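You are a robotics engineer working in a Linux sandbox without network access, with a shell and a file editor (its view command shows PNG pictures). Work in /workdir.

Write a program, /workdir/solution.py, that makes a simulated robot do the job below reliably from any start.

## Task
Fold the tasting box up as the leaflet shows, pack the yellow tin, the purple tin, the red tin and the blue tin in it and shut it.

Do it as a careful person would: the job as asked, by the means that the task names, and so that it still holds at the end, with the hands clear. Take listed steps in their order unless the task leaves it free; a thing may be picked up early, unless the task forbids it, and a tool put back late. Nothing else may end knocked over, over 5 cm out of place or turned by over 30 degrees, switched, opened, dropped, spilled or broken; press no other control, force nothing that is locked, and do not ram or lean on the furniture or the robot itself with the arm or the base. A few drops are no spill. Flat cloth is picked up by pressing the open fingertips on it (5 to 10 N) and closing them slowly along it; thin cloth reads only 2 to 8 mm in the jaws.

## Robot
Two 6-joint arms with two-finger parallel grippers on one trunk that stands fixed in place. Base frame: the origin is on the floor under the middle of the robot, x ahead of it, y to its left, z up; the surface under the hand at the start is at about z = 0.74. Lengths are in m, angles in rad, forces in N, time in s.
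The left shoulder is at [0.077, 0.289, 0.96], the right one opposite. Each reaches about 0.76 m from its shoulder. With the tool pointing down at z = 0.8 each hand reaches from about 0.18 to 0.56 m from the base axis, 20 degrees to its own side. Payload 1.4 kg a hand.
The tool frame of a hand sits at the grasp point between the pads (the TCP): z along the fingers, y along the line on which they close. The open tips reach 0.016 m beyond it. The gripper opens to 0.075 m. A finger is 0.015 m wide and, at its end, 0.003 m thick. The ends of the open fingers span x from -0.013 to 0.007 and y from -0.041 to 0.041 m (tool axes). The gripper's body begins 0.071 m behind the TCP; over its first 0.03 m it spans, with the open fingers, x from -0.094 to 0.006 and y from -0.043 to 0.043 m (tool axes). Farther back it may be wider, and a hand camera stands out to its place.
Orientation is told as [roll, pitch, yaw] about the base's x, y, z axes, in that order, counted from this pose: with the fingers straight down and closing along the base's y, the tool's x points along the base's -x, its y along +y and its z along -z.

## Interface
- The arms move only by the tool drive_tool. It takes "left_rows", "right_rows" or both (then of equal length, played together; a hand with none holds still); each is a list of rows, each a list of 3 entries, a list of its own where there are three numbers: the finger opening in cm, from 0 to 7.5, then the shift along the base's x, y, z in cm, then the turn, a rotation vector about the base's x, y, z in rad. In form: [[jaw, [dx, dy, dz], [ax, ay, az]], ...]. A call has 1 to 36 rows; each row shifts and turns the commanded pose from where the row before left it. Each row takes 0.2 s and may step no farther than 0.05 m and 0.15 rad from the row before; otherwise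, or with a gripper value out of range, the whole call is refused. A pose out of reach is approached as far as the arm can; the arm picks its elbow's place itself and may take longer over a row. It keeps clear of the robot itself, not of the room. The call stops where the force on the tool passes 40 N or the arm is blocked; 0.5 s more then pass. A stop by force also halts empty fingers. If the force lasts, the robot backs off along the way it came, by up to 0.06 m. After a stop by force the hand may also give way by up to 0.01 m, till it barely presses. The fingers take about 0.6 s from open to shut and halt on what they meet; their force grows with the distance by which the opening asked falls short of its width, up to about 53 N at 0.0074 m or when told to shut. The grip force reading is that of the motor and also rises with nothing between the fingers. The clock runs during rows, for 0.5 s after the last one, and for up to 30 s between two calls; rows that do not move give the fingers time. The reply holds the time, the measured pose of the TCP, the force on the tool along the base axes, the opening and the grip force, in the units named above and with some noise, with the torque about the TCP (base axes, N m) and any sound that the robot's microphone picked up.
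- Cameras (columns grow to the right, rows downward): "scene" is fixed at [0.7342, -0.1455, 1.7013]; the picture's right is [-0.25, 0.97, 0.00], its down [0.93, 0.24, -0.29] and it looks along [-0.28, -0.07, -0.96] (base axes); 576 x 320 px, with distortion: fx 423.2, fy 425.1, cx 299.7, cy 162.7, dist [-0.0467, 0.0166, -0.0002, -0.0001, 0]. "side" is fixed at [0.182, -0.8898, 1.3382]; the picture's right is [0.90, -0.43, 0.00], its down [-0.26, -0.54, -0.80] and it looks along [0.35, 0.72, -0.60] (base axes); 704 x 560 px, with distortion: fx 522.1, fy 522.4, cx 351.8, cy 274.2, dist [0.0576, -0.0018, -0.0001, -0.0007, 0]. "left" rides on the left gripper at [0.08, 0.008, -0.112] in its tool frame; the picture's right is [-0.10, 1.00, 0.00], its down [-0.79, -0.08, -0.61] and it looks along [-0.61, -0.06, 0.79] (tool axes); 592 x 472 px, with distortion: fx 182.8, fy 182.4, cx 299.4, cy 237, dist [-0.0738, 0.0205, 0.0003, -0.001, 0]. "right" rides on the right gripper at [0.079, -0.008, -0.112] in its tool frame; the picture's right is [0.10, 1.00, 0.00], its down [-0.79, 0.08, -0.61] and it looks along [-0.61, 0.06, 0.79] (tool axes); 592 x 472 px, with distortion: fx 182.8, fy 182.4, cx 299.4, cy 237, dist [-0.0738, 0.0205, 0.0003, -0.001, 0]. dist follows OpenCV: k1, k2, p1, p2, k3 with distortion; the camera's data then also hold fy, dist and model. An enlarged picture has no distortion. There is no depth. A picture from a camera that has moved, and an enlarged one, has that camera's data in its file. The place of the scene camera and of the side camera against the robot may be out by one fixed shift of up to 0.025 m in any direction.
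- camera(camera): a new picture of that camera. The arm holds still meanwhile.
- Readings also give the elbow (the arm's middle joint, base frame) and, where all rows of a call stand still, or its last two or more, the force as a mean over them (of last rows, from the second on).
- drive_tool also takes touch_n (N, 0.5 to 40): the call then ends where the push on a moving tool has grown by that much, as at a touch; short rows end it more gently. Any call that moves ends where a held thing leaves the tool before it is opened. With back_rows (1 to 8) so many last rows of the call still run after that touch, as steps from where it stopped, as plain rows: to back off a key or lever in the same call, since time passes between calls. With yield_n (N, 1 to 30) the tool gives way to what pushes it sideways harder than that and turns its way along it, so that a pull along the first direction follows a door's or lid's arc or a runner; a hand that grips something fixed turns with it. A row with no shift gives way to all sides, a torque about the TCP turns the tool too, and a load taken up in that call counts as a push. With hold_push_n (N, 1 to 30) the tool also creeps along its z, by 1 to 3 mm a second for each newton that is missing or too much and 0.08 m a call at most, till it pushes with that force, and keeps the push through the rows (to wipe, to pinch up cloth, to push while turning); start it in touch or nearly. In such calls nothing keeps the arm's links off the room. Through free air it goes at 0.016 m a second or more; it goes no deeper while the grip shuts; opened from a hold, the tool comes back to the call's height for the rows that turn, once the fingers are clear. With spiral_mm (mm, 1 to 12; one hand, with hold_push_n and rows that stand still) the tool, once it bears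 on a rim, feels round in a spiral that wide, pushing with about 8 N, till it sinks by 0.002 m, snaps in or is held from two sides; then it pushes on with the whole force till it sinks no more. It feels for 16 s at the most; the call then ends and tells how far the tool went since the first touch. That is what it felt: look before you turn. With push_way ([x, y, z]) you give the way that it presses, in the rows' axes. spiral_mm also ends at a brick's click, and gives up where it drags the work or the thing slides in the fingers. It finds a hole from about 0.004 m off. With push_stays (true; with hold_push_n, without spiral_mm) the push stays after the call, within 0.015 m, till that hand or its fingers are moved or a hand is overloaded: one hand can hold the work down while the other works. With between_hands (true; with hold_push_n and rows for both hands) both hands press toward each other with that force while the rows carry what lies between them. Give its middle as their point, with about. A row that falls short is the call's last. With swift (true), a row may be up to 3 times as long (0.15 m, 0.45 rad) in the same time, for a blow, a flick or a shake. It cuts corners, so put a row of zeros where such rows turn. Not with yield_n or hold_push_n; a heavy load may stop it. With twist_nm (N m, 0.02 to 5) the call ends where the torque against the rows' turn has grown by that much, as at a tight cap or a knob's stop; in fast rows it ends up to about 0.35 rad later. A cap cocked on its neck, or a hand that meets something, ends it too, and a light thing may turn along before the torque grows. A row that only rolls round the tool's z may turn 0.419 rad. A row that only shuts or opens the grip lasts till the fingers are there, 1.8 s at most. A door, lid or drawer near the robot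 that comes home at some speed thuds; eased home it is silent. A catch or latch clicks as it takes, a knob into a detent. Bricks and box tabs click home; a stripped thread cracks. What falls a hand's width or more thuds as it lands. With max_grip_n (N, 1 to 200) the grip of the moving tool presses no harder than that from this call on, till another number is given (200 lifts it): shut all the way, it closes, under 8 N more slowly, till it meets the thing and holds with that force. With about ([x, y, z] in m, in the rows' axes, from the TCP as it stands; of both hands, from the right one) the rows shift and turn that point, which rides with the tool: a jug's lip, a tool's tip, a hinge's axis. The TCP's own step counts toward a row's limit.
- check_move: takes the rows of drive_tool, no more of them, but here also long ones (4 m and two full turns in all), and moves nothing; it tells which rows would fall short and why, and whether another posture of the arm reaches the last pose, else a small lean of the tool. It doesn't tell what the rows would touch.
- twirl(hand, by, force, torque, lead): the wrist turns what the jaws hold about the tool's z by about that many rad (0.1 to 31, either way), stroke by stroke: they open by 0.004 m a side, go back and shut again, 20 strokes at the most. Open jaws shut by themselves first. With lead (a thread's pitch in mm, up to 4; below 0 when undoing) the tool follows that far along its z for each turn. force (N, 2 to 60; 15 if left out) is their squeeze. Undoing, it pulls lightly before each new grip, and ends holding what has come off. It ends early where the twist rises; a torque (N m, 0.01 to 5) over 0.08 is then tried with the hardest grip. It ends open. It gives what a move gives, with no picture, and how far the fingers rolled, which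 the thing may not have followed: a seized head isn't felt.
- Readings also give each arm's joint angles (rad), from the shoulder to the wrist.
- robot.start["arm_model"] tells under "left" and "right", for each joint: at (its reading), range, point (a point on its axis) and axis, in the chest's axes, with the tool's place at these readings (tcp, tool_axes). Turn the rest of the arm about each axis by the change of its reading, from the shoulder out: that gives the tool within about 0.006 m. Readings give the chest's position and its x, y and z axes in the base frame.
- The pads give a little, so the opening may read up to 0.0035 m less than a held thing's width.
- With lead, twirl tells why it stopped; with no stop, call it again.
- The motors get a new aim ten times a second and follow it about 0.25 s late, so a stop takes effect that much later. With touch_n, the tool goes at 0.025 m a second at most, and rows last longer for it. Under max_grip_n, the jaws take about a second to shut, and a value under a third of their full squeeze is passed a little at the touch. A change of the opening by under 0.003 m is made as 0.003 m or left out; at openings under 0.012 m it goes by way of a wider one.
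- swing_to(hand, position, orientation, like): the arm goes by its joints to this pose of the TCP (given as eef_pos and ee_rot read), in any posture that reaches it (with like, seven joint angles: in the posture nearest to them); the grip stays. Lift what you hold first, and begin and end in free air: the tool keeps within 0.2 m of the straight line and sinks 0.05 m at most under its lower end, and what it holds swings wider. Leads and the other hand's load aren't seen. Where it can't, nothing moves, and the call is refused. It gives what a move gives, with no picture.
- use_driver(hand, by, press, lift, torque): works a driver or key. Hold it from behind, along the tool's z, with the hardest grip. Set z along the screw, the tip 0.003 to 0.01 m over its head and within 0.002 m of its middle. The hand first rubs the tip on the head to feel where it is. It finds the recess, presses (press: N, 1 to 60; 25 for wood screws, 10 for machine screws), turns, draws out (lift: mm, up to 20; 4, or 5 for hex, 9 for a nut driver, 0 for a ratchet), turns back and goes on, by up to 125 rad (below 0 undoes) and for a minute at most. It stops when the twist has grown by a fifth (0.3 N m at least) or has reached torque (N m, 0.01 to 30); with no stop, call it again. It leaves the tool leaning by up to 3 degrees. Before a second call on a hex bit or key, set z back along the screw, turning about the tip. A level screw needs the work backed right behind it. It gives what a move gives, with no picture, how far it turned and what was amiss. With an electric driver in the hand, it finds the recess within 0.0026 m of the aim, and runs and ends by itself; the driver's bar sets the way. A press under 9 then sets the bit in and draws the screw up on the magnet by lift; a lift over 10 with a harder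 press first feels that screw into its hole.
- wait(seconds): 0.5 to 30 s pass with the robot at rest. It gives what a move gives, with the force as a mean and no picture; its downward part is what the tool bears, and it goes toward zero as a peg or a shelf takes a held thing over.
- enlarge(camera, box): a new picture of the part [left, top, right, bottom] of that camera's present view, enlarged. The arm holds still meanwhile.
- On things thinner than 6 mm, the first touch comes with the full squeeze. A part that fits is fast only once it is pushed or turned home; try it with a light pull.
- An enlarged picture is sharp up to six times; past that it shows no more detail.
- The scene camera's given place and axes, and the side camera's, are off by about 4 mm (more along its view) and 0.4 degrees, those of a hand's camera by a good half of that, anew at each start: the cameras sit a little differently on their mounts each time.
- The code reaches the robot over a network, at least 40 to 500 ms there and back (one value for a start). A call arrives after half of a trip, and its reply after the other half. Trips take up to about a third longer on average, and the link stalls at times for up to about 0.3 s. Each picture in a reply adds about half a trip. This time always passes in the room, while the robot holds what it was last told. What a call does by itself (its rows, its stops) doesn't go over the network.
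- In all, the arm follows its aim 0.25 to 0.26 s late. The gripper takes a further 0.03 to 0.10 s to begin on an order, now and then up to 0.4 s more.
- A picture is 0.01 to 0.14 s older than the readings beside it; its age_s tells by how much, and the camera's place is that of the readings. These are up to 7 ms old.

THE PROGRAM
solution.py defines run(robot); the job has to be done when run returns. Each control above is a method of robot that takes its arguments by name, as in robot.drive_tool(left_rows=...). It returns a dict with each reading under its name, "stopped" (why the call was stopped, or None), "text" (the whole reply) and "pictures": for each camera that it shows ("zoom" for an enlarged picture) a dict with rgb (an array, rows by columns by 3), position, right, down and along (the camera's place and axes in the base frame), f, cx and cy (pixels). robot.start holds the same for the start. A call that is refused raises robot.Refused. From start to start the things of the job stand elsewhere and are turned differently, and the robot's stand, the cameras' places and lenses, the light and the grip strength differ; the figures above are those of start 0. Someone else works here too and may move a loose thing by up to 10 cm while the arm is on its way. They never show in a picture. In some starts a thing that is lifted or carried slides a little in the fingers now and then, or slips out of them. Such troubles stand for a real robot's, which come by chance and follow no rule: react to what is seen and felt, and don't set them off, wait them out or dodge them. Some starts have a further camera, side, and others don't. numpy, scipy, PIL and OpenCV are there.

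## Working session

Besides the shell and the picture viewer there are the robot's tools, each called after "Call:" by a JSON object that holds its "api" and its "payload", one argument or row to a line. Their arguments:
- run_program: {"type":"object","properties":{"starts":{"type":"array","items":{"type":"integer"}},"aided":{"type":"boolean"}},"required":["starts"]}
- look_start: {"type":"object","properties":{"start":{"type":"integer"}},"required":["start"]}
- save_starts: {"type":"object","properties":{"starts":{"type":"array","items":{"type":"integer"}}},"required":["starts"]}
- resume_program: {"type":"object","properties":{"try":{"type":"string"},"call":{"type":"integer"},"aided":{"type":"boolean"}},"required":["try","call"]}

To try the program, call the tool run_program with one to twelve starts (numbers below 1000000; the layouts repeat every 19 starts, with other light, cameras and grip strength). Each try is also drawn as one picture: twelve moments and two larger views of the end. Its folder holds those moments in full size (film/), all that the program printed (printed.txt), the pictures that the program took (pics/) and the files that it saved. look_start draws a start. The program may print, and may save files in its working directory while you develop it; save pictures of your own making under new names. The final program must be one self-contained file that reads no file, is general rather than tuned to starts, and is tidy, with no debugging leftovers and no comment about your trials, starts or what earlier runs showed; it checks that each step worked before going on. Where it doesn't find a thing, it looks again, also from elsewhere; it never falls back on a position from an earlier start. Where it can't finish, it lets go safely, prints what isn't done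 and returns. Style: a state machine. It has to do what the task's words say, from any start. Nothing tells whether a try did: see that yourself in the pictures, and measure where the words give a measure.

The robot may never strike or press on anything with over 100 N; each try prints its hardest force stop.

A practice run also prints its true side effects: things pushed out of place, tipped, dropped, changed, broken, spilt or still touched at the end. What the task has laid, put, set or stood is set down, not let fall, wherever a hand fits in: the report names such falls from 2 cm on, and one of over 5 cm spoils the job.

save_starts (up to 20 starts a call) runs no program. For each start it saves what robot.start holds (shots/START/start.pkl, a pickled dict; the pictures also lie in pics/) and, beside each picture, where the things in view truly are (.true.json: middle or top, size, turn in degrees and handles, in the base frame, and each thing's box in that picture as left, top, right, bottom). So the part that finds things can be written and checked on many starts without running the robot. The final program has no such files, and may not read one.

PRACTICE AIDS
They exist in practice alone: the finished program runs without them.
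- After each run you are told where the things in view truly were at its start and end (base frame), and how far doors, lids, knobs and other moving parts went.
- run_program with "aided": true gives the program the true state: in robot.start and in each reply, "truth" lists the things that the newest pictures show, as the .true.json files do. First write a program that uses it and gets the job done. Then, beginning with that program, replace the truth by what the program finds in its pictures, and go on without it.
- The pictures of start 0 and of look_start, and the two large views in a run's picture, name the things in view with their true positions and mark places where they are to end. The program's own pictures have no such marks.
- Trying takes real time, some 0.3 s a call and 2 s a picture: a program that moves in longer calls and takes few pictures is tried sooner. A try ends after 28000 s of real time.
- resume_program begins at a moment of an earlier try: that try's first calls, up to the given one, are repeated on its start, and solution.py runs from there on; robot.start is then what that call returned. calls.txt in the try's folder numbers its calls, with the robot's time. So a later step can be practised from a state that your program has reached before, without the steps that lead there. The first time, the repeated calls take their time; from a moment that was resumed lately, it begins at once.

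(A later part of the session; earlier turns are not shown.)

```bash
cd /workdir && cat dev/dry.py dev/dbg.py
```

```text
# dry.py n n n: the whole job without contact or vision; tells of poses out of reach and near collisions
import sys,glob,os,pickle,time
exec(''.join(open(f).read() for f in sorted(glob.glob('/workdir/src/*.py')))+open('/workdir/dev/dbg.py').read())
os.makedirs('/tmp/dry',exist_ok=True); os.chdir('/tmp/dry'); OPT['quiet']=True
LAY=pickle.load(open('/workdir/dev/layouts.pkl','rb'))
class Fake:
    class Refused(Exception): pass
    def __init__(s,n):
        s.start={k:v for k,v in pickle.load(open(f'/workdir/shots/{n}/start.pkl','rb')).items() if k!='pictures'}; s.s=dict(s.start); s.n=0; s.grip=0
    def drive_tool(s,left_rows=None,right_rows=None,**k):
        s.s=dict(s.s); s.n+=1; w=_where(); s.s['text']='heard: click, click' if 'press_wall_top' in w else ''
        for h,rows in(('left',left_rows),('right',right_rows)):
            if not rows: continue
            assert len(rows)<=36
            for j,d,a in rows: assert 0<=j<=7.5 and np.linalg.norm(d)<=5 and np.linalg.norm(a)<=0.15,(j,d,a)
            arm=getattr(J[0].body,h); q=arm.joints(arm.aim); P=arm.pose(q-arm.offset-JOINT_FLEX*(arm.torques(q,arm.aim,HAND_WEIGHT,HAND_MIDDLE)-arm.torques(q,arm.aim,arm.push,arm.point)))
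            least=0.047 if w in('pick','carry') else 0.009 if w in('roll_front','seat_tabs','hold_front','slide') else 0.003
            s.s[h+'_eef_pos']=P.p.tolist(); s.s[h+'_ee_rot']=Rotation.from_matrix(P.R@DOWN).as_euler('xyz').tolist(); s.s[h+'_finger_gap']=max(j/100,least); s.s[h+'_grip_force']=30 if j==0 or w=='meet_edge' else 0; n=len(rows)
        s.s['t']+=0.2*n+0.8
        return s.s
def _look(self,*a): self.count=getattr(self,'count',0)+1; self.seen=None; return True
Eyes.look=_look; Eyes.view=lambda s,a=None:_look(s); Eyes.follow_tins=lambda s:0
Eyes.spot_tins=lambda s,v,c,l=0:{k:s.tins[k] for k in c}
def _survey(self):
    self.eyes.belief.box=Box(*LAY[N][4]); self.tins.update({c:np.array([*p,TABLE]) for c,p in zip(np.roll(list(TINS),N),LAY[N][5])})
    T=self.table=Table.__new__(Table); T.near,T.left,T.leaflet,T.behind=LAY[N][:4]
    for arm,place in zip(self.body.arms,SURVEYS[0]): self.travel(arm,Pose(place,DOWN),OPEN).go()
    self.berths=plan_berths(self.body,T); print({k:np.round(np.array(v)*[1,1,1/DEG],3).tolist() for k,v in self.berths.items() if k in('front wall','lid')},'%.2f'%stage_ease(self.body,T,Box(*self.berths['lid']),'lid')); return State.RIGHT_SIDE
Job.survey=_survey
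_carry=Hands.carry
def _c(self,colour,goal):
    m=self.plan_carry(colour,goal()); log('carry',colour[0],self.tins[colour][:2],goal()[:2],'m%.1f lean %.0f yaw %.0f %.0f'%(m[0],*np.array(m[1:])/DEG)); _carry(self,colour,goal)
Hands.carry=_c
for N in map(int,sys.argv[1:]):
    _LOG.clear(); print('---',N); OPT['tries']=0
    run(Fake(N)); open(f'dry{N}.txt','w').write('\n'.join(_LOG))
    seen=set()
    for l in _LOG:
        key=tuple(l.split()[:2]) if l.startswith('!!') else l
        if l.startswith(('!!','TROUBLE','END')) and key not in seen or l.startswith('carry') and float(l.split(' m')[1].split()[0])<0.3: print(l[:140])
        seen.add(key)
    print('   carries',sum(l.startswith('carry') for l in _LOG),'drags',sum(' drag ' in l for l in _LOG)//5)


# ---- development helpers
import pickle, sys, io, base64, time, zlib, traceback
np.set_printoptions(precision=3, suppress=True, linewidth=170)
OPT = dict(fix=False, until=None, probe=(), resume=None, quiet=False, tries=None)
J = [None]; _LOG = []
def log(*a, loud=False):
    line = ' '.join(map(str, a)); _LOG.append(line)
    if loud and not OPT['quiet']: print(line[:150])
    if not OPT['quiet']:
        with open('log.txt', 'a') as f: f.write(line + '\n')
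def _where():
    f = sys._getframe(1); names = []
    while f:
        n = f.f_code.co_name
        if n[0] not in '_<' and n not in ('go', 'send', 'queue', 'to', 'follow', 'swing', 'by', 'stay', 'rise', 'look', 'view', 'see', 'drive_tool', 'clamp'): names.append(n)
        f = f.f_back
    return '<'.join(names[:2]) if names[0] in ('land', 'travel', 'lift_off', 'hover', 'rest', 'fold_flap', 'step') else names[0]
def _short(k): return ''.join(w[0] for w in k.split())
def _names(T): return {t['name'].replace('tasting box ', '').replace('lid wing', 'wing').replace('lid flap', 'tuck'): t for t in T or []}
def probe(tag='', want=None):
    job = J[0]; th = {}; want = want or OPT.get('want') or ()
    for cam in OPT.get('cams') or ('scene', 'right', 'left'):
        th.update(_names(job.body.robot.camera(camera=cam).get('truth')))
        if all(w in map(_short, th) for w in want): break
    t = th.get('tasting box'); a = {_short(k): t_['now'] for k, t_ in th.items() if 'now' in t_}
    extra = ''
    if all(k in a for k in ('fw', 'wt', 'iw')) and 'iw' in want:
        f, w, i = np.cumsum([a['fw'], a['wt'], a['iw']]) * DEG; extra = 'tab u %.2f z %.2f' % (81.5 + 50 * np.cos(f) + 7 * np.cos(w) + 50.8 * np.cos(i), 1.5 + 50 * np.sin(f) + 7 * np.sin(w) + 50.8 * np.sin(i))
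    log('      true', tag, ' '.join('%s=%.1f' % (k, v) for k, v in a.items() if (k in want if want else abs(v) > 0.6)), extra, t and '%s tilt %.0f' % (t['centre'][:2], t['tilt']))
_go = Body.go
def _loud_go(self, carrying=False, **options):
    moving = [a for a in self.arms if a.steps]; where = _where()
    try:
        _go(self, carrying, **options)
    finally:
        b = J[0].box; A = np.array([b.u, b.v, Z]); f = lambda v: ','.join('%.0f' % x for x in v)
        log('%4.0f %s' % (self.reading['t'], where), *['%s g%.1f/%.0f at %s P %s F %s off %s' % (a.name[0].upper(), a.gap / MM, a.grip, f(A @ (a.now.tip - b.centre) / MM), f(A @ a.push), f(A @ a.force), f(A @ (a.now.tip - a.aim.tip) / MM)) for a in moving])
    if where.split('<')[-1] in OPT['probe']: probe()
Body.go = _loud_go
_send = Body.send
def _loud_send(self, *a):
    out = _send(self, *a); r = self.reading
    odd = [l[:110] for l in r['text'].split('\n') if l and not l.startswith(('left_', 'right_', 't:', 'chest', 'left joints', 'right joints', 'truth'))]
    if odd: log('   * t%.0f' % r['t'], *odd[:2])
    if r['stopped']:
        m = re.search(r'row (\d+)', r['stopped']); k = out[min(int(m[1]), len(out)) - 1] if m else out[-1]
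        for arm, tr in a[0].items(): log('     stop', arm.name[0], 'cmd-read', (tr[k][0].p - arm.read.p) * 1000, turn_of(tr[k][0].R @ arm.read.R.T), 'F', arm.force, 'gap', arm.gap, arm.grip)
    elif OPT.get('drift'):
        for arm in a[0]:
            if not arm.push.any(): log('     drift', arm.name[0], (arm.read.p - arm.sent.p) * 1000, turn_of(arm.read.R @ arm.sent.R.T))
    return out
Body.send = _loud_send
_regain = Arm.regain
def _loud_regain(self):
    a = (self.read.p - self.sent.p) * 1000; _regain(self); log('   regain', self.name[0], a, (self.read.p - self.sent.p) * 1000, turn_of(self.read.R @ self.sent.R.T), self.astray, 't%.0f' % self.body.reading['t'])
Arm.regain = _loud_regain
Arm.astray = Arm.afloat = False
_queue = Arm.queue; _warned = [np.zeros(3), 0]
def _loud_queue(self, aim, jaw, push, point):
    _queue(self, aim, jaw, push, point)
    out = np.linalg.norm(self.command.p - self.loaded(aim, push, point).p)
    if np.linalg.norm(aim.tip - _warned[0]) < 0.015 and out < _warned[1] + 0.003: return
    o = self.body.other(self); A = self.balls(aim, max(jaw, min(self.gap, 0.02))); job = J[0]
    g = dict(joint=self.margin(aim) / 10, trunk=0.003 - np.linalg.norm(self.command.p - self.loaded(aim, push, point).p), self=gap_between(A[:HAND], A[-5:]) - 0.036, other=gap_between(A, o.balls(o.aim, o.jaw)) - 0.008,
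             leaflet=job.table.gap(A).min() - 0.004 if job.table else 1, tins=1 if _where() in ('pick', 'carry') else gap_to_tins(A, job.tins.values()) - 0.002)
    bad = {k: round(float(v) * 1000) for k, v in g.items() if v < 0}
    if bad: _warned[:] = aim.tip, out; log('!!', _where(), self.name[0], aim.tip, bad)
Arm.queue = _loud_queue
class _P(pickle.Pickler):
    def persistent_id(self, o):
        if isinstance(o, type) and globals().get(o.__name__) is o: return o.__name__
        if o is J[0].body.robot: return 'robot'
        if isinstance(o, View): return 'view'
        if isinstance(o, State): return 'State.' + o.name
        if isinstance(o, dict) and 'rgb' in o: return 'view'
def freeze(job):
    f = io.BytesIO(); _P(f).dump(job); return zlib.compress(f.getvalue())
def thaw(blob, robot):
    class U(pickle.Unpickler):
        def persistent_load(self, n): return robot if n == 'robot' else None if n == 'view' else State[n[6:]] if n.startswith('State.') else globals()[n]
    return U(io.BytesIO(zlib.decompress(blob))).load()
_pic = Eyes.picture
class _Spy:
    def __init__(self, robot): self.r = robot
    def __getattr__(self, n):
        def call(**k):
            r = getattr(self.r, n)(**k); _TRUTH[:] = r.get('truth') or []; return r
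        return call
_TRUTH = []; _GROUP = [None, []]
def _picture(self, camera):
    if camera == 'zoom' and not self.overview: self.view('scene')
    robot = self.body.robot; blob = freeze(J[0]); self.body.robot = _Spy(robot)
    try: out = _pic(self, camera)
    finally: self.body.robot = robot
    self.count = getattr(self, 'count', 0) + 1; self.truth = list(_TRUTH); _GROUP[1] += self.truth
    p = dict(out); p['rgb'] = cv2.imencode('.png', p['rgb'])[1]
    pickle.dump(dict(cam=camera, picture=p, truth=self.truth, job=blob, where=_where(), group=_GROUP[0]), open('look%03d.pkl' % self.count, 'wb'))
    return out
Eyes.picture = _picture
def _report(self, arm, loose):
    b = self.box; th = _names(_GROUP[1]); t = th.get('tasting box')
    log('  look%d %s q%.2f' % (self.count - len(arm) + 1, ''.join(c[0] for c in arm), self.share), '%.3f %.3f %.0f' % (*b.centre[:2], b.yaw / DEG), 'err %.0f %.0f %.0f%s' % (*((b.centre - t['centre'])[:2] * 1000), wrap(b.yaw - (t['yaw'] - 90) * DEG) / DEG, ' tilt %.0f' % t['tilt'] if t['tilt'] else '') if t else '',
        ' '.join('%s=%.0f~%.0f/%s' % (_short(k), b.folds[k] / DEG, self.belief.doubt(k) / DEG, '%.0f' % th[k]['now'] if k in th else '?') for k in b.folds if k != 'base' and (k in loose or k in th and abs(th[k]['now'] - b.folds[k] / DEG) > 4)))
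_look = Eyes.look
def _loud_look(self, cameras, *a, **k):
    loose = [n for n in NAMES if self.belief.doubt(n) > 4.5 * DEG or n in self.belief.unchecked and self.belief.doubt(n) > 0.6 * DEG]
    if 'zoom' in cameras and not self.overview: self.view('scene')
    _GROUP[:] = (getattr(self, 'count', 0) + 1, list(cameras), a), []
    ok = _look(self, cameras, *a, **k); _report(self, cameras, loose); _GROUP[0] = None
    if OPT['fix']:
        for n, t in _names(_GROUP[1]).items():
            if 'now' in t and n in NAMES and abs(t['now'] - self.box.folds[n] / DEG) > 4: self.belief.expect(n, t['now'], 1.5)
    return ok
Eyes.look = _loud_look
_spot = Eyes.spot_tins
def _loud_spot(self, view, colours, *a):
    out = _spot(self, view, colours, *a); T = [t for t in self.truth or [] if t['name'] == 'tin']
    def near(p):
        t = min(T, key=lambda t: np.linalg.norm((p - t['centre'])[:2])); return 'err %.0f %.0f z%.3f tilt %.0f' % (*((p - t['centre'])[:2] * 1000), t['centre'][2], t['tilt'])
    if colours: log('  tins%d' % self.count, *['%s %s' % (c[0], '%.3f %.3f %s;' % (*out[c][:2], near(out[c]) if T else '') if c in out else '-;') for c in colours])
    return out
Eyes.spot_tins = _loud_spot
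class _Halt(BaseException): pass
def _wrap_state(name):
    f = getattr(Job, name)
    def _state(self):
        if OPT['until'] == name or OPT['tries'] is not None and sum(self.failures.values()) > OPT['tries']: raise _Halt
        if not OPT['quiet']: open('save_%s_%d.bin' % (name, self.failures[self.state]), 'wb').write(freeze(self))
        log('== %s t%.1f cpu %.0f' % (name, self.body.reading['t'], time.process_time()))
        try: return f(self)
        except Exception as e:
            if not isinstance(e, Trouble): log('CRASH', traceback.format_exc()[-900:]); log('CRASH', repr(e), loud=True)
            log('TROUBLE %s t%.0f %s: %s' % (name, self.body.reading['t'], [fr.name for fr in traceback.extract_tb(e.__traceback__) if fr.name[0] != '_'][-3:], e), loud=True); raise
    setattr(Job, name, _state)
for _s in list(State)[:-1]: _wrap_state(_s.name.lower())
def _mark(name):
    f = getattr(Job, name); n = [0]
    def _marked(self, *a, **k):
        if not any(arm.steps for arm in self.body.arms):
            open('save_%s_%d.bin' % (name, n[0]), 'wb').write(freeze(self)); n[0] += 1; log('== %s t%.1f' % (name, self.body.reading['t']))
        return f(self, *a, **k)
    setattr(Job, name, _marked)
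def run(robot):
    for name in () if OPT['quiet'] else ('seat_tabs', 'roll_front', 'raise_lid', 'fold_wing', 'fold_tuck', 'raise_back', 'bring_lid_over', 'tuck_in'): _mark(name)
    job = J[0] = thaw(base64.b64decode(OPT['resume']), robot) if OPT['resume'] else Job(robot); t0 = time.time()
    if OPT['resume']: job.failures = dict.fromkeys(State, 0)
    try: globals().get('experiment', Job.run)(job)
    except _Halt: pass
    log('END %s t%.0f real %.0f cpu %.0f looks %d' % (job.state.name, job.body.reading['t'], time.time() - t0, time.process_time(), getattr(job.eyes, "count", 0)), loud=True)
```

```bash
cd /workdir && cat src/g_hands.py
```

```text
# ---------------------------------------------------------------- getting about, and moving things

RESTS = {"left": Pose([0.27, 0.3, 0.92], DOWN), "right": Pose([0.3, -0.44, 0.92], DOWN)}
TIN_GRIP, FULL_GRIP, NARROW = 31, 200, 0.058
SLIDING = 0.35


class Hands:
    """Moves that all steps use."""

    def __init__(self, robot):
        self.body = Body(robot)
        self.left, self.right = self.body.arms
        self.eyes, self.berths, self.held = Eyes(self.body), {}, None
        self.tins = self.eyes.tins

    @property
    def box(self):
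        return self.eyes.box

    @property
    def table(self):
        return self.eyes.table

    def expect(self, doubt, angles):
        """These creases should now stand at about these angles (degrees; None for where they were)."""
        for name, angle in angles.items():
            self.eyes.belief.expect(name, self.box.folds[name] / DEG if angle is None else angle, doubt)

    def fold(self, name):
        return self.box.folds[name] / DEG

    def see(self, arm, leeway=0.025):
        """Looks at the box from above and with a hand's camera; it has to be where it was."""
        before = self.box
        if not (self.eyes.look(["zoom", arm.name]) or self.eyes.look(["scene"])):
            raise Trouble("the box is not in sight")
        self.eyes.follow_tins()
        shift, yaw = before.distance(self.box)
        if shift > leeway or yaw > 8 * leeway:
            raise Trouble("the box has moved")

    def clearance(self, arm, pose, jaw, above=0.0):
        """The least distance from an arm at a pose to all else, without its parts that are lower than above."""
        balls, other = arm.balls(pose, jaw), self.body.other(arm)
        balls = balls[balls[:, 2] - balls[:, 3] > TABLE + above] if above else balls
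        least = min(gap_between(balls, other.balls(other.aim, other.jaw)), gap_to_tins(balls, self.tins.values()),
                    0.02 * arm.ease(pose, jaw) + 0.015, (balls[:, 2] - balls[:, 3]).min() - TABLE)
        return min(least, self.box.gap(balls), self.table.gap(balls).min()) if self.table else least

    def room(self, arm, poses, jaw):
        """How freely an arm takes some poses, with regard to the robot and the leaflet; ample from 1 on."""
        return min(arm.room(poses, jaw), *(self.table.gap(arm.balls(pose, jaw)).min() / 0.012 for pose in poses))

    def travel(self, arm, aim, jaw=None):
        """Queues the clearest of some ways to aim."""
        jaw = arm.jaw if jaw is None else jaw

        def way(lift):
            stops = [arm.aim] + [arm.eased(pose.shifted(lift * Z)) for pose in (arm.aim, aim) if lift] + [aim]
            return [pose for start, end in zip(stops, stops[1:]) for pose in arm.joint_path(start, end)]

        best = (np.inf, way(0))
        for lift in (0, 0.03, 0.06, 0.1, 0.15):
            if best[0] > lift / 10 and all(arm.margin(arm.eased(pose.shifted(lift * Z))) > 0 for pose in (arm.aim, aim)):
                poses = way(lift)
                cost = lift / 10 + sum(max(0, 1 - self.clearance(arm, pose, jaw) / 0.02) ** 2 for pose in poses[:-1])
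                best = min(best, (cost, poses), key=lambda pair: pair[0])
        arm.follow(best[1], jaw).afloat = True
        return arm

    def hover(self, arm, jaw=None):
        """Takes a hand over its end of the box."""
        self.travel(arm, fingertips(self.box, arm, (130 * arm.side, 0, 118), 13), jaw).go(max_grip_n=FULL_GRIP)

    def rest(self, arm):
        if max(arm.aim.distance(RESTS[arm.name])) > 0.01:
            self.travel(arm, RESTS[arm.name], OPEN).go(max_grip_n=FULL_GRIP)

    @staticmethod
    def land(arm, pose, press, point=TIP * Z):
        arm.to(pose, speed=0.016).to(push=-press * Z, point=point).go()

    @staticmethod
    def lift_off(arm):
        arm.to(push=0).to(arm.aim.back(0.02)).rise(0.06).go()

    def hold_down(self, arm, stage, press):
        pose = fingertips(self.box, arm, *HOLDS[stage])
        self.travel(arm, pose.shifted(0.09 * Z), 0).go(max_grip_n=FULL_GRIP)
        arm.to(pose.shifted(0.009 * Z), speed=0.08).go()
        self.land(arm, pose, press)
        miss = arm.now.tip - arm.aim.tip
        if miss[2] > 0.015:
            raise Trouble("the %s hand met something over the base" % arm.name)
        arm.by(miss * [0.5, 0.5, 0])

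    def let_go(self):
        """Sets down what is held, and takes both hands off the work."""
        for arm in self.body.arms:
            arm.relax()
        if self.held is not None:
            self.set_down()
        for arm in (self.right, self.left):
            try:
                arm.to(jaw=min(OPEN, arm.gap + 0.012), rows=4)
                if self.clearance(arm, arm.aim, arm.jaw) < 0.02:
                    away = np.clip(0.025 - gap_to_trunk(arm.hand(arm.aim, arm.jaw)), 0, 0.02) * X
                    arm.to(arm.eased(arm.aim.back(0.06).shifted(away)), speed=0.06)
                arm.go(max_grip_n=FULL_GRIP)
                self.rest(arm)
            except Trouble:
                arm.relax()

    # ------------------------------------------------------------ tins

    def holds_tin(self):
        return 0.028 < self.left.gap < 0.054 and self.left.grip > 8

    def set_down(self):
        """Takes the tin in the left hand back to where it stood."""
        left, over, self.held = self.left, self.held, None
        try:
            if self.holds_tin():
                left.rise(max(0, over.tip[2] - left.aim.tip[2])).swing(over).by(-0.06 * Z, speed=0.05)
                left.by(-0.012 * Z, speed=0.016).to(push=-3 * Z).go(carrying=True)
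        except Trouble:
            pass
        left.relax()

    def tin_yaw(self, colour, place, lean, jaw):
        """The merit and the yaw of the best hold round a tin at a place."""
        others = [each for name, each in self.tins.items() if name != colour]
        best = (-np.inf, 0.0)
        for yaw in np.array(sorted(range(-110, 111, 10), key=abs)) * DEG:
            pose, cost = tin_hold(self.left, place, yaw, lean), 0.05 * abs(yaw)
            merit = min(1, self.left.ease(pose, jaw), self.left.ease(pose.shifted(0.072 * Z), jaw)) if 1 - cost > best[0] else -np.inf
            if merit - cost > max(best[0], -1):
                balls = self.left.balls(pose, jaw)
                merit = min(merit, (self.table.gap(balls).min() - 0.005) / 0.012, gap_to_tins(balls, others) / 0.012,
                            self.box.gap(balls) / 0.011, ((balls[:, 2] - balls[:, 3]).min() - TABLE) / 0.008)
            best = max(best, (merit - cost, yaw))
        return best

    def plan_carry(self, colour, goal):
        """The merit of the best way to take a tin to a goal, with the hand's lean and its first and last yaw."""
        best = (-np.inf, 0.0, 0.0, 0.0)
        for lean in np.array(sorted(range(-30, 51, 5), key=abs)) * DEG:
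            cost = 0.3 * abs(lean)
            if 1 - cost > best[0]:
                there, last = self.tin_yaw(colour, goal, lean, NARROW)
                if there - cost > best[0]:
                    here, first = self.tin_yaw(colour, self.tins[colour], lean, 0.07)
                    best = max(best, (min(here, there) - cost, lean, first, last))
        return best

    def seek_tins(self, colours):
        """Looks for tins, from one place after another."""
        missing = set(colours)
        for place in (None, (0.3, 0.25), (0.42, 0.16), (0.34, 0.02), (0.24, 0.36), (0.46, 0.3), (0.36, -0.1)):
            if place:
                self.travel(self.left, self.left.eased(Pose([*place, 0.92], DOWN)), OPEN).go(max_grip_n=FULL_GRIP)
            for camera in ("scene", "left") if place else ("scene",):
                missing -= set(self.eyes.spot_tins(self.eyes.view(camera), missing))
                if not missing:
                    return
        raise Trouble("the %s tin is not in sight" % min(missing))

    def pick(self, colour, goal):
        """Takes a tin up; gives the hand's lean, its yaw at the goal, and how much higher it holds the tin than meant."""
        left = self.left
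        for _ in range(4):
            if colour not in self.tins:
                self.seek_tins([colour])
            planned = self.tins[colour]
            merit, lean, first, last = self.plan_carry(colour, goal)
            if merit < -0.6:
                raise Trouble("the %s tin is out of reach" % colour)
            grasp = tin_hold(left, planned, first, lean)
            self.travel(left, grasp.shifted(0.072 * Z), OPEN).to(grasp.shifted(0.04 * Z)).stay(0.4).go(max_grip_n=FULL_GRIP)
            if not self.eyes.spot_tins(self.eyes.view("left"), [colour], 0.4):
                del self.tins[colour]
            elif np.linalg.norm(self.tins[colour] - planned) < 0.022:
                grasp = tin_hold(left, self.tins[colour], first, lean)
                left.to(grasp.shifted(0.035 * Z), rows=2).to(grasp, jaw=0.07, speed=0.05).go()
                if (left.now.tip - grasp.tip)[2] < 0.009:
                    left.clamp(TIN_GRIP)
                    if self.holds_tin():
                        self.held = left.aim.shifted(0.072 * Z)
                        del self.tins[colour]
                        return lean, last, (left.now.tip - grasp.tip)[2]
                left.stay(0.6, jaw=OPEN).by(0.04 * Z)
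            left.rise(0.03).go(max_grip_n=FULL_GRIP)
        raise Trouble("the %s tin could not be gripped" % colour)

    def carry(self, colour, goal):
        """Takes a tin to the place that goal gives, high enough to pass over the other tins and the walls."""
        left, packing = self.left, self.box.holds(goal())
        height = 0.048 if max(self.box.folds.values()) < 30 * DEG else 0.072
        lean, yaw, higher = self.pick(colour, goal())

        def over(rise):
            return tin_hold(left, goal(), yaw, lean).shifted((higher + rise) * Z)

        left.by(height * Z, speed=0.08).swing(over(height - 0.003))
        for _ in range(3):
            left.stay(0.4).go(carrying=True)
            if packing and self.holds_tin():
                self.see(left, 0.03)
            left.to(over(height - 0.008), rows=2).to(over(0.009), speed=0.05).to(over(0), speed=0.016).to(push=-3 * Z)
            left.go(carrying=True)
            if not self.holds_tin():
                raise Trouble("the %s tin slipped" % colour)
            if (left.now.tip - left.aim.tip)[2] < 0.016:
                self.held, self.tins[colour] = None, goal()
                left.to(push=0, jaw=NARROW, rows=3).by(0.072 * Z, speed=0.07).go(max_grip_n=FULL_GRIP)
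                self.eyes.spot_tins(self.eyes.view("left"), [colour], 0.8)
                return
            self.eyes.belief.moved(0.005)
            left.to(push=0).to(over(height - 0.003), speed=0.06)
        left.go(carrying=True)
        raise Trouble("something is in the way of the %s tin" % colour)

    def needed_room(self, stage):
        """Balls over all that the box and the left hand will sweep from a stage on."""
        stages = STAGES[STAGES.index(stage):]
        stops = [self.box] + [self.box.place(*self.berths[each]) for each in stages]
        balls = [self.left.balls(pose, gap) for each, box in zip(stages, stops[1:])
                 for arm, gap, ways in stage_poses(self.body, box, each) if arm is self.left for way in ways for pose in way]
        for start, end in zip(stops, stops[1:]):
            for box in (start.toward(end, share) for share in np.linspace(0, 1, 2 + int(start.distance(end)[0] / 0.02))[1:]):
                outline = box.rims()
                balls += [np.pad(np.vstack([outline, (outline + box.centre) / 2]) * [1, 1, 0] + TABLE * Z, ((0, 0), (0, 1))),
                          self.left.balls(fingertips(box, self.left, (130, 0, 3), 25), 0)]
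        return np.vstack(balls)

    def park(self, colour, needed):
        """Sets a tin down on the table where it is not in the way and can be taken again."""
        places = square_grid(0.2, 0.0125) + [0.41, 0.25, TABLE]
        reach = np.linalg.norm((places - self.left.root)[:, :2], axis=1)
        spare = [self.table.margin(places) - 0.045, self.table.gap(np.pad(places, ((0, 0), (0, 1)))) - 0.065, 0.58 - reach, reach - 0.19,
                 [gap_to_tins(needed, [place]) - 0.024 for place in places],
                 [self.box.gap(np.array([[*place, TIN_RADIUS]])) - 0.02 for place in places]]
        spare += [np.linalg.norm(places - each, axis=1) - 0.075 for name, each in self.tins.items() if name != colour]
        costs = 0.15 * np.linalg.norm(places - self.tins[colour], axis=1) - np.minimum(np.min(spare, axis=0), 0.012) * 4
        best = (-np.inf, None)
        for _ in range(8):
            index = costs.argmin()
            if costs[index] < 0.12 and best[0] < 0.4:
                best = max(best, (self.plan_carry(colour, places[index])[0], index))
                costs[np.linalg.norm(places - places[index], axis=1) < 0.03] = np.inf
        if best[0] < -0.6:
            return False
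        self.carry(colour, lambda: places[best[1]])
        return True

    def clear_tins(self, stage):
        """Parks the tins that are in the way of a stage or the later ones."""
        for _ in range(8):
            if len(self.tins) < len(TINS):
                self.seek_tins(set(TINS) - set(self.tins))
            needed = self.needed_room(stage)
            gaps = sorted((gap_to_tins(needed, [place]), colour) for colour, place in self.tins.items())
            if gaps[0][0] > 0.008:
                return
            self.rest(self.right)
            if not any(self.park(colour, needed) for gap, colour in gaps if gap <= 0.008):
                break
        raise Trouble("there is no room for the tins")

    # ------------------------------------------------------------ the box as a whole

    def drag_track(self, arm, goal, spots):
        """The merit and the poses of the best fingertip track along which a hand can draw the box to a goal."""
        boxes, best = [self.box.toward(goal, share) for share in np.linspace(0, 1, 9)], (-np.inf, None)
        for rank, (u, v, lean) in enumerate((u, v, lean) for v in (0, -45) for lean in (10, 25, 40) for u in spots):
            track = [Pose.of_tip(box.at(u, v, 3), leaning(boxes[4], arm, lean)) for box in boxes]
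            merit = min(1, arm.room([track[0].shifted(0.05 * Z)] + track[::4]), self.clearance(arm, track[0], 0, 0.015) / 0.01,
                        self.table.margin(np.array([track[0].tip, track[-1].tip])).min() / 0.02) - 0.02 * rank
            best = max(best, (merit, track), key=lambda pair: pair[0])
        return best

    def drag(self, goal):
        """Draws the box over the table under the fingertips of both hands, or of the right one where the left falls short."""
        left, right, press = self.left, self.right, 8
        self.travel(left, RESTS["left"].shifted(-0.08 * Y), 0).go(max_grip_n=FULL_GRIP)
        tracks = {right: self.drag_track(right, goal, (-170, -115, -230, -45))[1]}
        self.travel(right, tracks[right][0].shifted(0.07 * Z), 0).go(max_grip_n=FULL_GRIP)
        merit, track = self.drag_track(left, goal, (115, 150, 50) if self.fold("inner wall") < 5 else (115, 50))
        if merit > 0.1:
            tracks[left] = track
            self.travel(left, track[0].shifted(0.07 * Z)).go()
        else:
            goal = goal.place(*goal.centre[:2], self.box.yaw)
            tracks[right] = self.drag_track(right, goal, (-45, -115, 0))[1]
        for arm, track in tracks.items():
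            arm.to(track[0].shifted(0.07 * Z)).to(track[0].shifted(0.01 * Z), speed=0.08)
        self.body.go()
        for arm, track in tracks.items():
            arm.to(track[0], speed=0.016).to(push=-press * Z)
        self.body.go()
        rows = int(max(track[0].distance(track[1])[0] for track in tracks.values()) / 0.012) + 1
        for arm, track in tracks.items():
            miss, way = (arm.now.tip - track[0].tip) * [1, 1, 0], track[-1].tip - track[-2].tip
            pull = SLIDING * press * way / (np.linalg.norm(way) + 0.5 * MM)
            for pose in track[1:]:
                arm.to(pose.shifted(miss), push=pull - press * Z, rows=rows, speed=np.inf)
        self.eyes.belief.moved(0.008, 3 * DEG, (*goal.centre[:2], goal.yaw))
        self.body.go()
        for _ in range(2):
            for arm in tracks:
                arm.to(push=arm.push + arm.shortfall(2) * [1, 1, 0], rows=3)
            self.body.go()
        for arm in tracks:
            arm.to(arm.now, push=-2 * Z, rows=3).to(push=0).rise(0.1)
        self.body.go()
        self.see(left if left in tracks else right, np.inf)

    def make_room(self, stage):
        """Brings the box to its berth for a stage, with the tins out of the way."""
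        for attempt in range(5):
            self.clear_tins(stage)
            goal = self.box.place(*self.berths[stage])
            (shift, yaw), ease = self.box.distance(goal), stage_ease(self.body, self.table, self.box, stage)
            enough = min(0.6, stage_ease(self.body, self.table, goal, stage) - 0.2) - 0.15 * attempt
            if shift < 0.005 and yaw < 1.5 * DEG or ease > enough and shift < 0.016 + 0.003 * attempt and yaw < (4 + attempt) * DEG:
                return
            self.drag(goal)
        raise Trouble("the box could not be brought within reach")
```

```bash
cd /workdir && cat src/h_folds.py
```

```text
# ---------------------------------------------------------------- folding

class Folder(Hands):
    """The strokes that fold the box. A crease keeps about two thirds of its bend, so each is bent far past its place."""

    def meet_edge(self, crease, inside, gap):
        """Sets the right hand down astride a flat flap and closes it till the outer pad is on the flap's edge."""
        arm, level = self.right, -np.arcsin(CARD / gap) - 1 * DEG
        arm.to(crease.pose(inside, 0.011, level, gap), jaw=gap, speed=0.07).go(max_grip_n=FULL_GRIP)
        miss = inside - crease.read(arm.now, gap)[0]
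        self.land(arm, crease.pose(inside + miss / 2, CARD - MM, level, gap), 24, crease.finger(gap, 0.55))
        inside, height, _ = crease.read(arm.now, gap)
        crease.place = crease.place + (height - CARD) * Z
        for gap in np.arange(min(gap - 4 * MM, crease.length + inside + MM), crease.length - 12 * MM, -3.5 * MM):
            arm.to(crease.pose(inside, CARD - MM / 2, level, gap), jaw=gap, point=crease.finger(gap, 0.6), rows=2).go()
            if arm.grip > 3:
                return True
        return False

    def roll_edge(self, crease, roll, grip):
        """Rolls the hand about its inner fingertip, which may slide as far as the crease, so that the edge comes up."""
        arm, gap = self.right, self.right.gap
        inside = crease.read(arm.now, gap)[0]
        for angle in np.arange(LEVEL, roll, 1.2 * DEG)[1:]:
            pose = crease.pose(inside - 0.004 * angle, CARD, angle, gap - 0.028 * angle * abs(angle))
            if angle < 20 * DEG or arm.margin(pose) > 0.04:
                arm.to(pose, jaw=crease.length - 3.5 * MM, push=-26 * Z, point=crease.finger(gap, min(1, 0.8 + 5 * angle)))
        arm.stay(1.6).go(max_grip_n=grip)

    def lift_flap(self, name, least):
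        """Lifts a flap off the table till it rests at so many degrees: one fingertip pins the card, the other takes the edge."""
        arm = self.right
        for grip in (12, 15, 10, 18, 12, None):
            if self.fold(name) > least:
                return
            if grip:
                self.travel(arm, arm.eased(Crease(self.box, name).pose(0.02, 0.07, LEVEL, OPEN)), OPEN).go(max_grip_n=FULL_GRIP)
                self.see(arm)
                crease = Crease(self.box, name)
                start = OPEN - crease.length - 6 * MM if crease.length > 0.045 else 19 * MM
                if self.meet_edge(crease, start, min(OPEN, crease.length + start + 9 * MM)):
                    self.roll_edge(crease, (33 if name.endswith("side") else 38) * DEG, grip)
                inside, _, rolled = crease.read(arm.now, arm.gap)
                arm.to(crease.pose(inside + 4 * MM, CARD + 2 * MM, rolled, OPEN), jaw=OPEN, push=0, rows=3)
                arm.to(arm.eased(crease.pose(start, 0.06, LEVEL, OPEN))).go(max_grip_n=FULL_GRIP)
                self.travel(arm, arm.eased(crease.pose(0.13, 0.075, 12 * DEG, OPEN))).stay(0.4).go()
                self.expect(7, {name: 10})
                self.eyes.belief.moved()
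                self.see(arm)
        raise Trouble("the %s stays flat" % name)

    def push_over(self, name, top):
        """A fingertip of the right hand gets under a side and pushes it up and over, while the left holds the base."""
        arm, holder, crease, rest = self.right, self.left, Crease(self.box, name), self.box.folds[name]
        point, hold, radius = crease.finger(PUSHING_GAP, -1), holder.push, crease.length - 16 * MM

        def step(place, inward, downward, rows=1):
            arm.to(crease.pushing(*place), push=-inward * crease.out - downward * Z, point=point, rows=rows, speed=np.inf)
            holder.to(push=hold + 0.5 * inward * crease.out, rows=rows)

        edge = crease.face(crease.length, rest)[0]
        if rest < 40 * DEG:
            arm.to(crease.pushing(edge - 9 * MM, 0.05)).to(crease.pushing(edge - 9 * MM, 0.01), speed=0.08).go(max_grip_n=FULL_GRIP)
            self.land(arm, crease.pushing(edge - 9 * MM, -2 * MM), 3, point)
            if crease.reached(arm.now)[1] > 0.012:
                raise Trouble("the finger landed on the %s" % name)
            if self.table.margin(arm.aim.p + arm.aim.R @ point) > 0.005:
                crease.place = crease.place + (crease.reached(arm.now)[1] - MM) * Z
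            step((edge, 2 * MM), 2, 0, 3)
            depth = crease.face(crease.length, rest)[1] - 2 * MM
            for angle in np.linspace(rest, np.arcsin(min(1, (radius + depth) / crease.length)), 9)[1:]:
                step(crease.face(crease.length, angle) - [0, depth], 4.5, 0)
        else:
            outside = min(edge, 0) - 12 * MM
            arm.to(crease.pushing(outside, radius + 0.04)).to(crease.pushing(outside, radius), speed=0.08).go(max_grip_n=FULL_GRIP)
        inward = 0.65 * crease_moment(90 * DEG) / radius
        step((-2 * MM, radius), inward, 4, 6)
        arm.go()
        if crease.reached(arm.now)[0] > 0.028:
            raise Trouble("the finger passed over the %s" % name)
        inward -= 0.13 / MM * max(0, crease.reached(arm.now)[0] + 2 * MM)
        for _ in range(6):
            step((12 * MM, radius - MM), inward, 2, 4)
            arm.go()
            got = crease.reached(arm.now)
            if got[0] > 7 * MM:
                break
            inward += 1.2
        inward += 0.13 / MM * (12 * MM - got[0])
        radius = np.hypot(*got)
        first = np.arctan2(got[1], -got[0]) + CARD / 2 / radius
        for angle in np.linspace(first, top, 10)[1:]:
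            place, across = crease.face(radius, angle), np.interp(angle, [first, top], [inward, 4])
            downward = np.clip((crease_moment(angle) - across * place[1]) / max(place[0], MM), 2, 18)
            step(place, across, downward)
        arm.go()
        for _ in range(2):
            got = crease.reached(arm.now)
            place = (got[0], got[0] * np.tan(np.pi - top) - CARD / 2 / np.cos(top))
            downward = np.clip(downward + 1.0 / MM * (got[1] - place[1]), 4, 26)
            step(place, across, downward, 2)
            step(place, across, downward, 9)
            arm.go()
        for share in np.linspace(1, 0, 9)[1:]:
            step(crease.face(radius, 90 * DEG + share * (top - 90 * DEG)), share * across, share * downward)
        arm.by(0.008 * crease.out).by(0.05 * Z).go()

    def raise_side(self, name, top):
        self.travel(self.right, Crease(self.box, name).pushing(-0.037, 0.075), PUSHING_GAP).go(max_grip_n=FULL_GRIP)
        self.hold_down(self.left, name, 28)
        self.see(self.right)
        self.push_over(name, top * DEG)
        self.eyes.belief.moved()
        self.expect(2.5, {name: 91})
        self.expect(10, {name.replace("side", end): -33 for end in ("front ear", "back ear")})
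        self.right.swing(Pose.of_tip(self.box.at(-60, 0, 105), self.right.aim.R))
        self.lift_off(self.left)
        self.see(self.right)

    def plan_swing(self, arm, name, most):
        """How to pinch an ear or a wing so as to bend it farthest toward most: the first and last angle, the flip and the lean."""
        rest, best_lean = self.box.folds[name], (24 if name in WINGS else 0) * DEG

        def rated(first, flip, lean):
            last, least = rest, 1
            for angle in np.linspace(first, most, 16):
                pose = flap_hold(self.box, name, angle, flip, lean)
                if angle == first:
                    start = flap_start(self.box, name, first, flip, lean)
                    merit = self.room(arm, [pose, start, arm.eased(start.back(0.05))], flap_jaw(first - rest))
                else:
                    merit = min(self.room(arm, [pose], 0.01), 1 + upheld(self.box, name).gap(arm.balls(pose, CARD), [PANEL[name].parent]) / 0.004)
                if merit < 0.1:
                    break
                last, least = angle, min(least, merit)
            return last + 0.4 * least - 0.5 * (first - rest) - 0.2 * abs(lean - best_lean), first, last, flip, lean

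        return max(rated(rest + ahead * DEG, flip, lean * DEG) for ahead in (0, 15, 30, 45) for lean in (-12, 0, 12, 24) for flip in (1, -1))[1:]

    def fold_flap(self, arm, name, most, grip):
        """Pinches an ear or a wing, bends it toward most, holds it there and lets it go at rest."""
        first, last, flip, lean = self.plan_swing(arm, name, most * DEG)
        if last < first + 20 * DEG:
            raise Trouble("the %s is out of reach" % name)
        start, jaw = flap_start(self.box, name, first, flip, lean), flap_jaw(first - self.box.folds[name])
        self.travel(arm, arm.eased(start.back(0.085 if name in WINGS else 0.05)), jaw).to(arm.eased(start.back(0.045))).go(max_grip_n=FULL_GRIP)
        self.expect(5, dict.fromkeys([name, "back wall", "lid"] if name in WINGS else [name]))
        self.see(arm)
        box, rest = self.box, max(self.box.folds[name], 0.627 * (last - 12 * DEG))
        start = flap_start(box, name, first, flip, lean)
        arm.to(arm.eased(start.back(0.04))).to(start, speed=0.06).go()
        for _ in range(2):
            if arm.grip < 0.6 * min(grip, 30):
                arm.to(flap_hold(box, name, first, flip, lean), jaw=0.012, rows=5).clamp(grip)
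        if not 0.0012 < arm.gap < 0.012:
            raise Trouble("the %s hand missed the %s" % (arm.name, name))
        for angle in np.linspace(first, last, int((last - first) / (7 * DEG)) + 2)[1:]:
            arm.to(flap_hold(box, name, angle, flip, lean), spin=np.inf)
        arm.stay(4).go()
        self.expect(1 if arm.gap > 0.0012 and last > 130 * DEG else 8, {name: rest / DEG})
        for angle in np.linspace(last, rest + 2 * DEG, 7)[1:]:
            arm.to(flap_hold(box, name, angle, flip, lean), spin=0.7)
        arm.stay(0.4, jaw=0.03).to(arm.eased(arm.aim.back(0.03)))

    def fold_ear(self, arm, name, most):
        self.fold_flap(arm, name, most, 25)
        arm.rise(0.03).go(max_grip_n=FULL_GRIP)
        self.expect(2, {PANEL[name].parent: 86})
        self.see(self.body.other(arm))

    def roll_front(self):
        """The left hand gets under the inner wall, rolls the front wall up and over, and draws the inner wall in."""
        left = self.left
        self.travel(left, astride(self.box, (190, 60), 38, 0), 0).go(max_grip_n=FULL_GRIP)
        self.see(left)
        box = self.box
        left.to(astride(box, (200, 12), 36, 0), speed=0.08).go()
        self.land(left, astride(box, (198, 1), 36, 0), 2)
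        left.to(astride(box, (180, 2), 36, 0), push=-Z - 2 * box.u, speed=0.04)
        for inner, lean, gap, inward, upward in [
                ((166, 14), 40, 0, 3.5, 0.5), ((150, 36), 48, 0, 3.5, 0.6), ((128, 62), 55, 25, 3.3, 0.5), ((101, 80), 55, 50, 2.8, -0.8),
                ((66, 87), 55, 50, 2, -0.5), ((43, 68), 42, 56, 3, -3), ((39, 53), 24, 52, 3, -5), ((42, 38), 8, 47, 2, -6),
                ((52, 23), 0, 36, 0, -6)]:
            left.to(astride(box, inner, lean, gap), jaw=gap * MM, push=upward * Z - inward * box.u, speed=0.04, spin=0.35)
        left.stay(0.6).go()
        for inner, lean, gap, upward in [((59, 19), 0, 26, -3), ((62, 18), 0, 21, 0), ((66, 18), -1, 17, 2)]:
            left.to(astride(box, inner, lean, gap), jaw=gap * MM, push=upward * Z, rows=5).go()
        return self.seat_tabs()

    def seat_tabs(self):
        """Pinches the inner wall home; then the inner finger alone bears out and down on it till the tabs sink in their slots."""
        left, right, box = self.left, self.right, self.box
        for grip in (12, 22, 30, 40):
            if left.gap > 0.0115:
                left.to(astride(box, (72, 18), 0, 10), jaw=0, push=0, rows=8).go(max_grip_n=grip)
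        home, clicks, hold = 0.0065 < left.gap < 0.0125, self.body.clicks, right.push
        left.to(astride(box, (73, 14), -6, 22), jaw=0.022, point=np.array([0, -0.011, TIP]), rows=4).go(max_grip_n=FULL_GRIP)
        for outward in (8, 13, 17, 20, 22, 10, 0) if home else ():
            if outward == 0 or self.body.clicks < clicks + 2:
                left.to(push=outward * (box.u - 0.45 * Z), rows=8)
                right.to(push=hold - 0.6 * outward * box.u, rows=8).go()
        left.to(astride(box, (66, 20), 0, 26)).to(left.aim.back(0.05)).go()
        return home

    def press_wall_top(self, along):
        """Presses the inner wall down with the shut fingertips, so far (mm) along the wall from its middle."""
        left, shift = self.left, along * MM * self.box.v
        left.to(astride(self.box, (75, 70), 0, 0).shifted(shift), jaw=0, rows=5)
        left.to(astride(self.box, (75, 60), 0, 0).shifted(shift), speed=0.05).go(max_grip_n=FULL_GRIP)
        self.land(left, astride(self.box, (75, 54), 0, 0).shifted(shift), 4)
        left.to(push=-12 * Z, rows=4).to(push=-23 * Z, rows=6).stay(0.6).go()
        left.to(push=0).to(left.aim.back(0.02)).go()

    def hold_front(self):
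        """The left hand pinches the front wall and holds the box down by it."""
        left = self.left
        if left.grip > 15 and 0.005 < left.gap < 0.014:
            return
        self.travel(left, astride(self.box, (63, 78), 0, 30), 0.03).go(max_grip_n=FULL_GRIP)
        self.see(left)
        left.to(astride(self.box, (63, 70), 0, 30)).to(astride(self.box, (63, 39), 0, 30), speed=0.05)
        if not 0.005 < left.clamp(40) < 0.014:
            raise Trouble("the left hand missed the front wall")
        left.by((left.now.tip - left.aim.tip) * [1, 1, 0], push=-10 * Z).go()

    def watch_lid(self):
        self.travel(self.right, self.right.eased(fingertips(self.box, self.right, (-280, 0, 230), 25)), OPEN).go(max_grip_n=FULL_GRIP)
        self.see(self.right)

    def slide(self):
        """Moves the box by its front wall to where the lid can be reached all round."""
        left, berth = self.left, self.berths["lid"]
        for attempt in range(4):
            shift, yaw = self.box.distance(self.box.place(*berth))
            if shift < 0.012 + 0.003 * attempt and yaw < (4 + attempt) * DEG:
                return
            self.rest(self.right)
            self.hold_front()
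            box, goal, grip = self.box, self.box.place(*berth), left.aim
            left.to(push=-Z)
            for each in (box.toward(goal, share) for share in np.arange(1, 7) / 6):
                pose = grip.turned((each.yaw - box.yaw) * Z, box.centre).shifted(each.centre - box.centre)
                left.to(pose, push=1.2 * unit(goal.centre - box.centre) - Z, speed=0.05)
            self.eyes.belief.moved(0.008, 3 * DEG, berth)
            left.to(push=-Z, rows=3).go()
            left.by((left.now.tip - left.aim.tip) * [1, 1, 0], push=-10 * Z).go()
            self.watch_lid()
        raise Trouble("the box could not be brought within reach")

    def raise_lid(self):
        """The right hand gets under the tuck, lifts the lid and bends it and the back wall up."""
        right, box = self.right, self.box

        def under(angle, radius, lean):
            return fingertips(box, right, (-81.5 - radius * np.cos(angle * DEG), 0, 1.5 + radius * np.sin(angle * DEG)), lean)

        def on_lid(wall, lid, along, off=0):
            point = box.folded({"back wall": wall * DEG, "lid": lid * DEG}).point("lid", -131.5 - along, 0, -2 - off)
            return Pose.of_tip(point, leaning(box, right, 52))

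        def push(wall, lid, along, rub=0.0):
            slope, force = (wall + lid) * DEG, crease_moment(wall * DEG) / (along * MM + 0.05 * np.cos(lid * DEG))
            return force * ((np.sin(slope) + rub * np.cos(slope)) * box.u + (np.cos(slope) - rub * np.sin(slope)) * Z)

        self.travel(right, under(14, 270, 40), 0).to(under(2.5, 261, 42), speed=0.08).go(max_grip_n=FULL_GRIP)
        self.land(right, under(0, 260, 42), 2)
        right.to(under(0.2, 228, 45), push=box.u - Z, speed=0.04)
        for step in [(5, 4, 172), (12, 10, 172), (21, 17, 172), (30, 25, 172), (38, 32, 170), (35, 35, 110, 0.8), (33, 37, 55, 0.8)]:
            right.to(on_lid(*step[:3]), push=push(*step), speed=0.07)
        for step in [(50, 36, 55), (66, 37, 55), (81, 38, 55)]:
            right.to(on_lid(*step), push=push(*step), speed=0.05)
        right.stay(3).go()
        right.to(on_lid(62, 27, 55), push=push(25, 27, 55), speed=0.05).to(on_lid(44, 17, 55, 8), push=0, speed=0.05)
        right.to(right.aim.back(0.11)).to(right.eased(fingertips(box, right, (-300, 0, 150), 45))).go()
        self.expect(8, {"back wall": 21, "lid": 35})
        self.expect(4, {"tuck": None})
        self.watch_lid()

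    def fold_wing(self, name):
        right = self.right
        self.fold_flap(right, name, 157, FULL_GRIP)
        right.to(right.eased(right.aim.back(0.06))).go()
        self.expect(3, {"back wall": None, "lid": None, "tuck": None if self.fold("tuck") > 35 else -2})
        self.see(right)

    def press_front(self):
        """The left hand leans out of the lid's way and holds the box down, with its shut fingers over the front wall."""
        left = self.left
        if left.push[2] < -20:
            return
        if left.grip > 15 and left.gap > 0.005:
            left.to(push=0).stay(0.4, jaw=0.03).by(0.03 * Z)
        else:
            self.travel(left, astride(self.box, (85, 85), 40, 0), 0).go(max_grip_n=FULL_GRIP)
            self.see(left)
        left.to(astride(self.box, (66, 62), 55, 0), jaw=0, rows=5).to(astride(self.box, (64, 50), 55, 0), speed=0.04)
        left.to(astride(self.box, (63, 42), 55, 0), speed=0.016)
        left.to(push=-25 * Z - 5 * self.box.u, point=(TIP - 0.024) * Z).go(max_grip_n=FULL_GRIP)
        if np.linalg.norm(left.now.tip - left.aim.tip) > 0.014:
            raise Trouble("the left hand missed the front wall")

    def fold_tuck(self):
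        right = self.right
        self.travel(right, right.eased(tuck_hold(self.box).back(0.06)), 0.06).go(max_grip_n=FULL_GRIP)
        self.see(right)
        box = self.box
        first = np.array([box.folds[name] for name in LID])
        top, rest = np.array([*(first[:2] - 11 * DEG), 104 * DEG]), np.array([*first[:2], 55 * DEG])
        right.to(right.eased(tuck_hold(box).back(0.04))).to(tuck_hold(box), speed=0.06)
        if not 0.0012 < right.clamp(40) < 0.012:
            raise Trouble("the right hand missed the tuck")
        for angles in np.linspace(first, top, 13)[1:]:
            right.to(tuck_hold(box.folded(dict(zip(LID, angles)))), spin=0.5)
        right.stay(1).go()
        for angles in np.linspace(top, rest, 7)[1:]:
            right.to(tuck_hold(box.folded(dict(zip(LID, angles)))), spin=0.5)
        right.stay(0.4, jaw=0.04).to(right.eased(right.aim.back(0.045))).rise(0.03).go(max_grip_n=FULL_GRIP)
        self.expect(2, {"tuck": 53})
        self.expect(4, {"back wall": None, "lid": None})
        self.watch_lid()

    def brace(self, inward, rows):
        """The left hand bears inward on the front wall's top, so that the box does not tip forward."""
        self.left.to(push=-25 * Z - inward * self.box.u, rows=rows)

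    def raise_back(self):
        """The shut right hand gets under the back wall and stands it up."""
        right, box = self.right, self.box

        def under(u, z):
            return fingertips(box, right, (u, 0, z), 58)

        self.travel(right, right.eased(under(-290, 120)), 0).to(under(-200, 38)).to(under(-155, 10), speed=0.06).go(max_grip_n=FULL_GRIP)
        self.land(right, under(-148, 0), 2)
        for u, z, forward, upward, rows in [(-122, 1, 1.5, -1, 4), (-117, 13, 2.5, 1, 5), (-109, 27, 4.2, 0.8, 5), (-97, 37, 5.5, 0.3, 5),
                                            (-85, 39, 7, 0, 5), (-85, 39, 7, 0, 15), (-100, 37, 2, 0, 4), (-120, 30, 0, 0, 3)]:
            right.to(under(u, z), push=forward * box.u + upward * Z, rows=rows)
            self.brace(5 + forward, rows)
            self.body.go()
            if (right.now.tip - right.aim.tip) @ box.u > 0.012:
                raise Trouble("the box gives way")
        right.to(under(-160, 45)).go()
        self.expect(4, {"back wall": 48, "lid": None})

    def bring_lid_over(self):
        """The lower finger of the right hand holds the back wall up while the upper one tips the lid over the box."""
        right, box, gap = self.right, self.box, 0.07

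        def behind(wall, lean):
            R = leaning(box, right, lean)
            return Pose.of_tip(box.folded({"back wall": wall * DEG}).point("back wall", -119.5, 0, 0) + R[:, 1] * gap / 2, R)

        right.to(behind(51, 77).back(0.05), jaw=gap).go(max_grip_n=FULL_GRIP)
        for wall, lean, forward, upward in [(51, 77, 0.5, 0), (62, 76, 2.2, 0), (74, 72, 4, 0), (86, 62, 6, -0.5), (90, 48, 7, -1),
                                            (90, 35, 7, -2)]:
            right.to(behind(wall, lean), push=forward * box.u + upward * Z, point=np.array([0, -gap / 2, TIP]), speed=0.03, spin=0.3)
            self.brace(5 + forward, len(right.steps))
            self.body.go()
        right.stay(0.4).to(behind(85, 37), push=1.5 * box.u - 2 * Z, point=np.array([0, 0.01, TIP]), rows=4)
        self.brace(4, 6)
        self.body.go()
        self.eyes.belief.moved()
        self.expect(2, {"back wall": 88, "tuck": None})
        self.expect(5, {"lid": 66})

    def tuck_in(self):
        """The left hand bends the tuck in past the front wall and presses the lid down."""
        left, right = self.left, self.right
        left.to(push=0).to(left.aim.back(0.05), speed=0.05).to(astride(self.box, (110, 125), 40, 60), jaw=0.06).go(max_grip_n=FULL_GRIP)
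        self.see(left)
        box = self.box
        opened = 180 - self.fold("back wall") - self.fold("lid")
        if not 12 < opened < 42:
            raise Trouble("the lid did not come over")
        pose, gap = corner_hold(box, opened * DEG, box.folds["tuck"])
        left.to(pose.back(0.03), jaw=gap).to(pose.back(0.006), speed=0.06).to(pose, speed=0.02).go()
        high = np.clip(opened, 22, 28)
        for lid, tuck, push in [(high, 70, 2), (high, 85, 3.5), (high, 100, 4.5), (high, 115, 5.5), (high - 5, 115, 5.5), (15, 112, 5.5),
                                (11, 106, 5)]:
            pose, gap = corner_hold(box, lid * DEG, tuck * DEG)
            left.to(pose, jaw=gap, push=-push * (box.u + np.tan(lid * DEG) * Z) - Z, rows=6)
            right.to(push=0.9 * push * box.u - 2 * Z, point=np.array([0, -0.01, TIP]), rows=6)
            self.body.go()
        u, _, z = (box.folded({"lid": 169 * DEG - box.folds["back wall"]}).point("lid", -258.5, 0, 0) - box.centre) @ box.frames()[None][0] / MM
        left.to(astride(box, (u, z), 25, 42), jaw=0.042, push=-box.u - 2 * Z, point=np.array([0, -0.02, TIP]), rows=5)
        right.to(push=box.u - 2 * Z, rows=5)
        left.to(astride(box, (u + 2, 53), -8, 42), push=-5 * Z, rows=10).to(push=-12 * Z).stay(3).go()
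        if (left.now.tip - left.aim.tip)[2] > 0.006:
            raise Trouble("the tuck did not go in")
        right.to(push=0).to(right.aim.back(0.04), speed=0.04).rise(0.06).go()
        left.to(push=0).to(left.aim.back(0.03), speed=0.04).rise(0.06).go()
```

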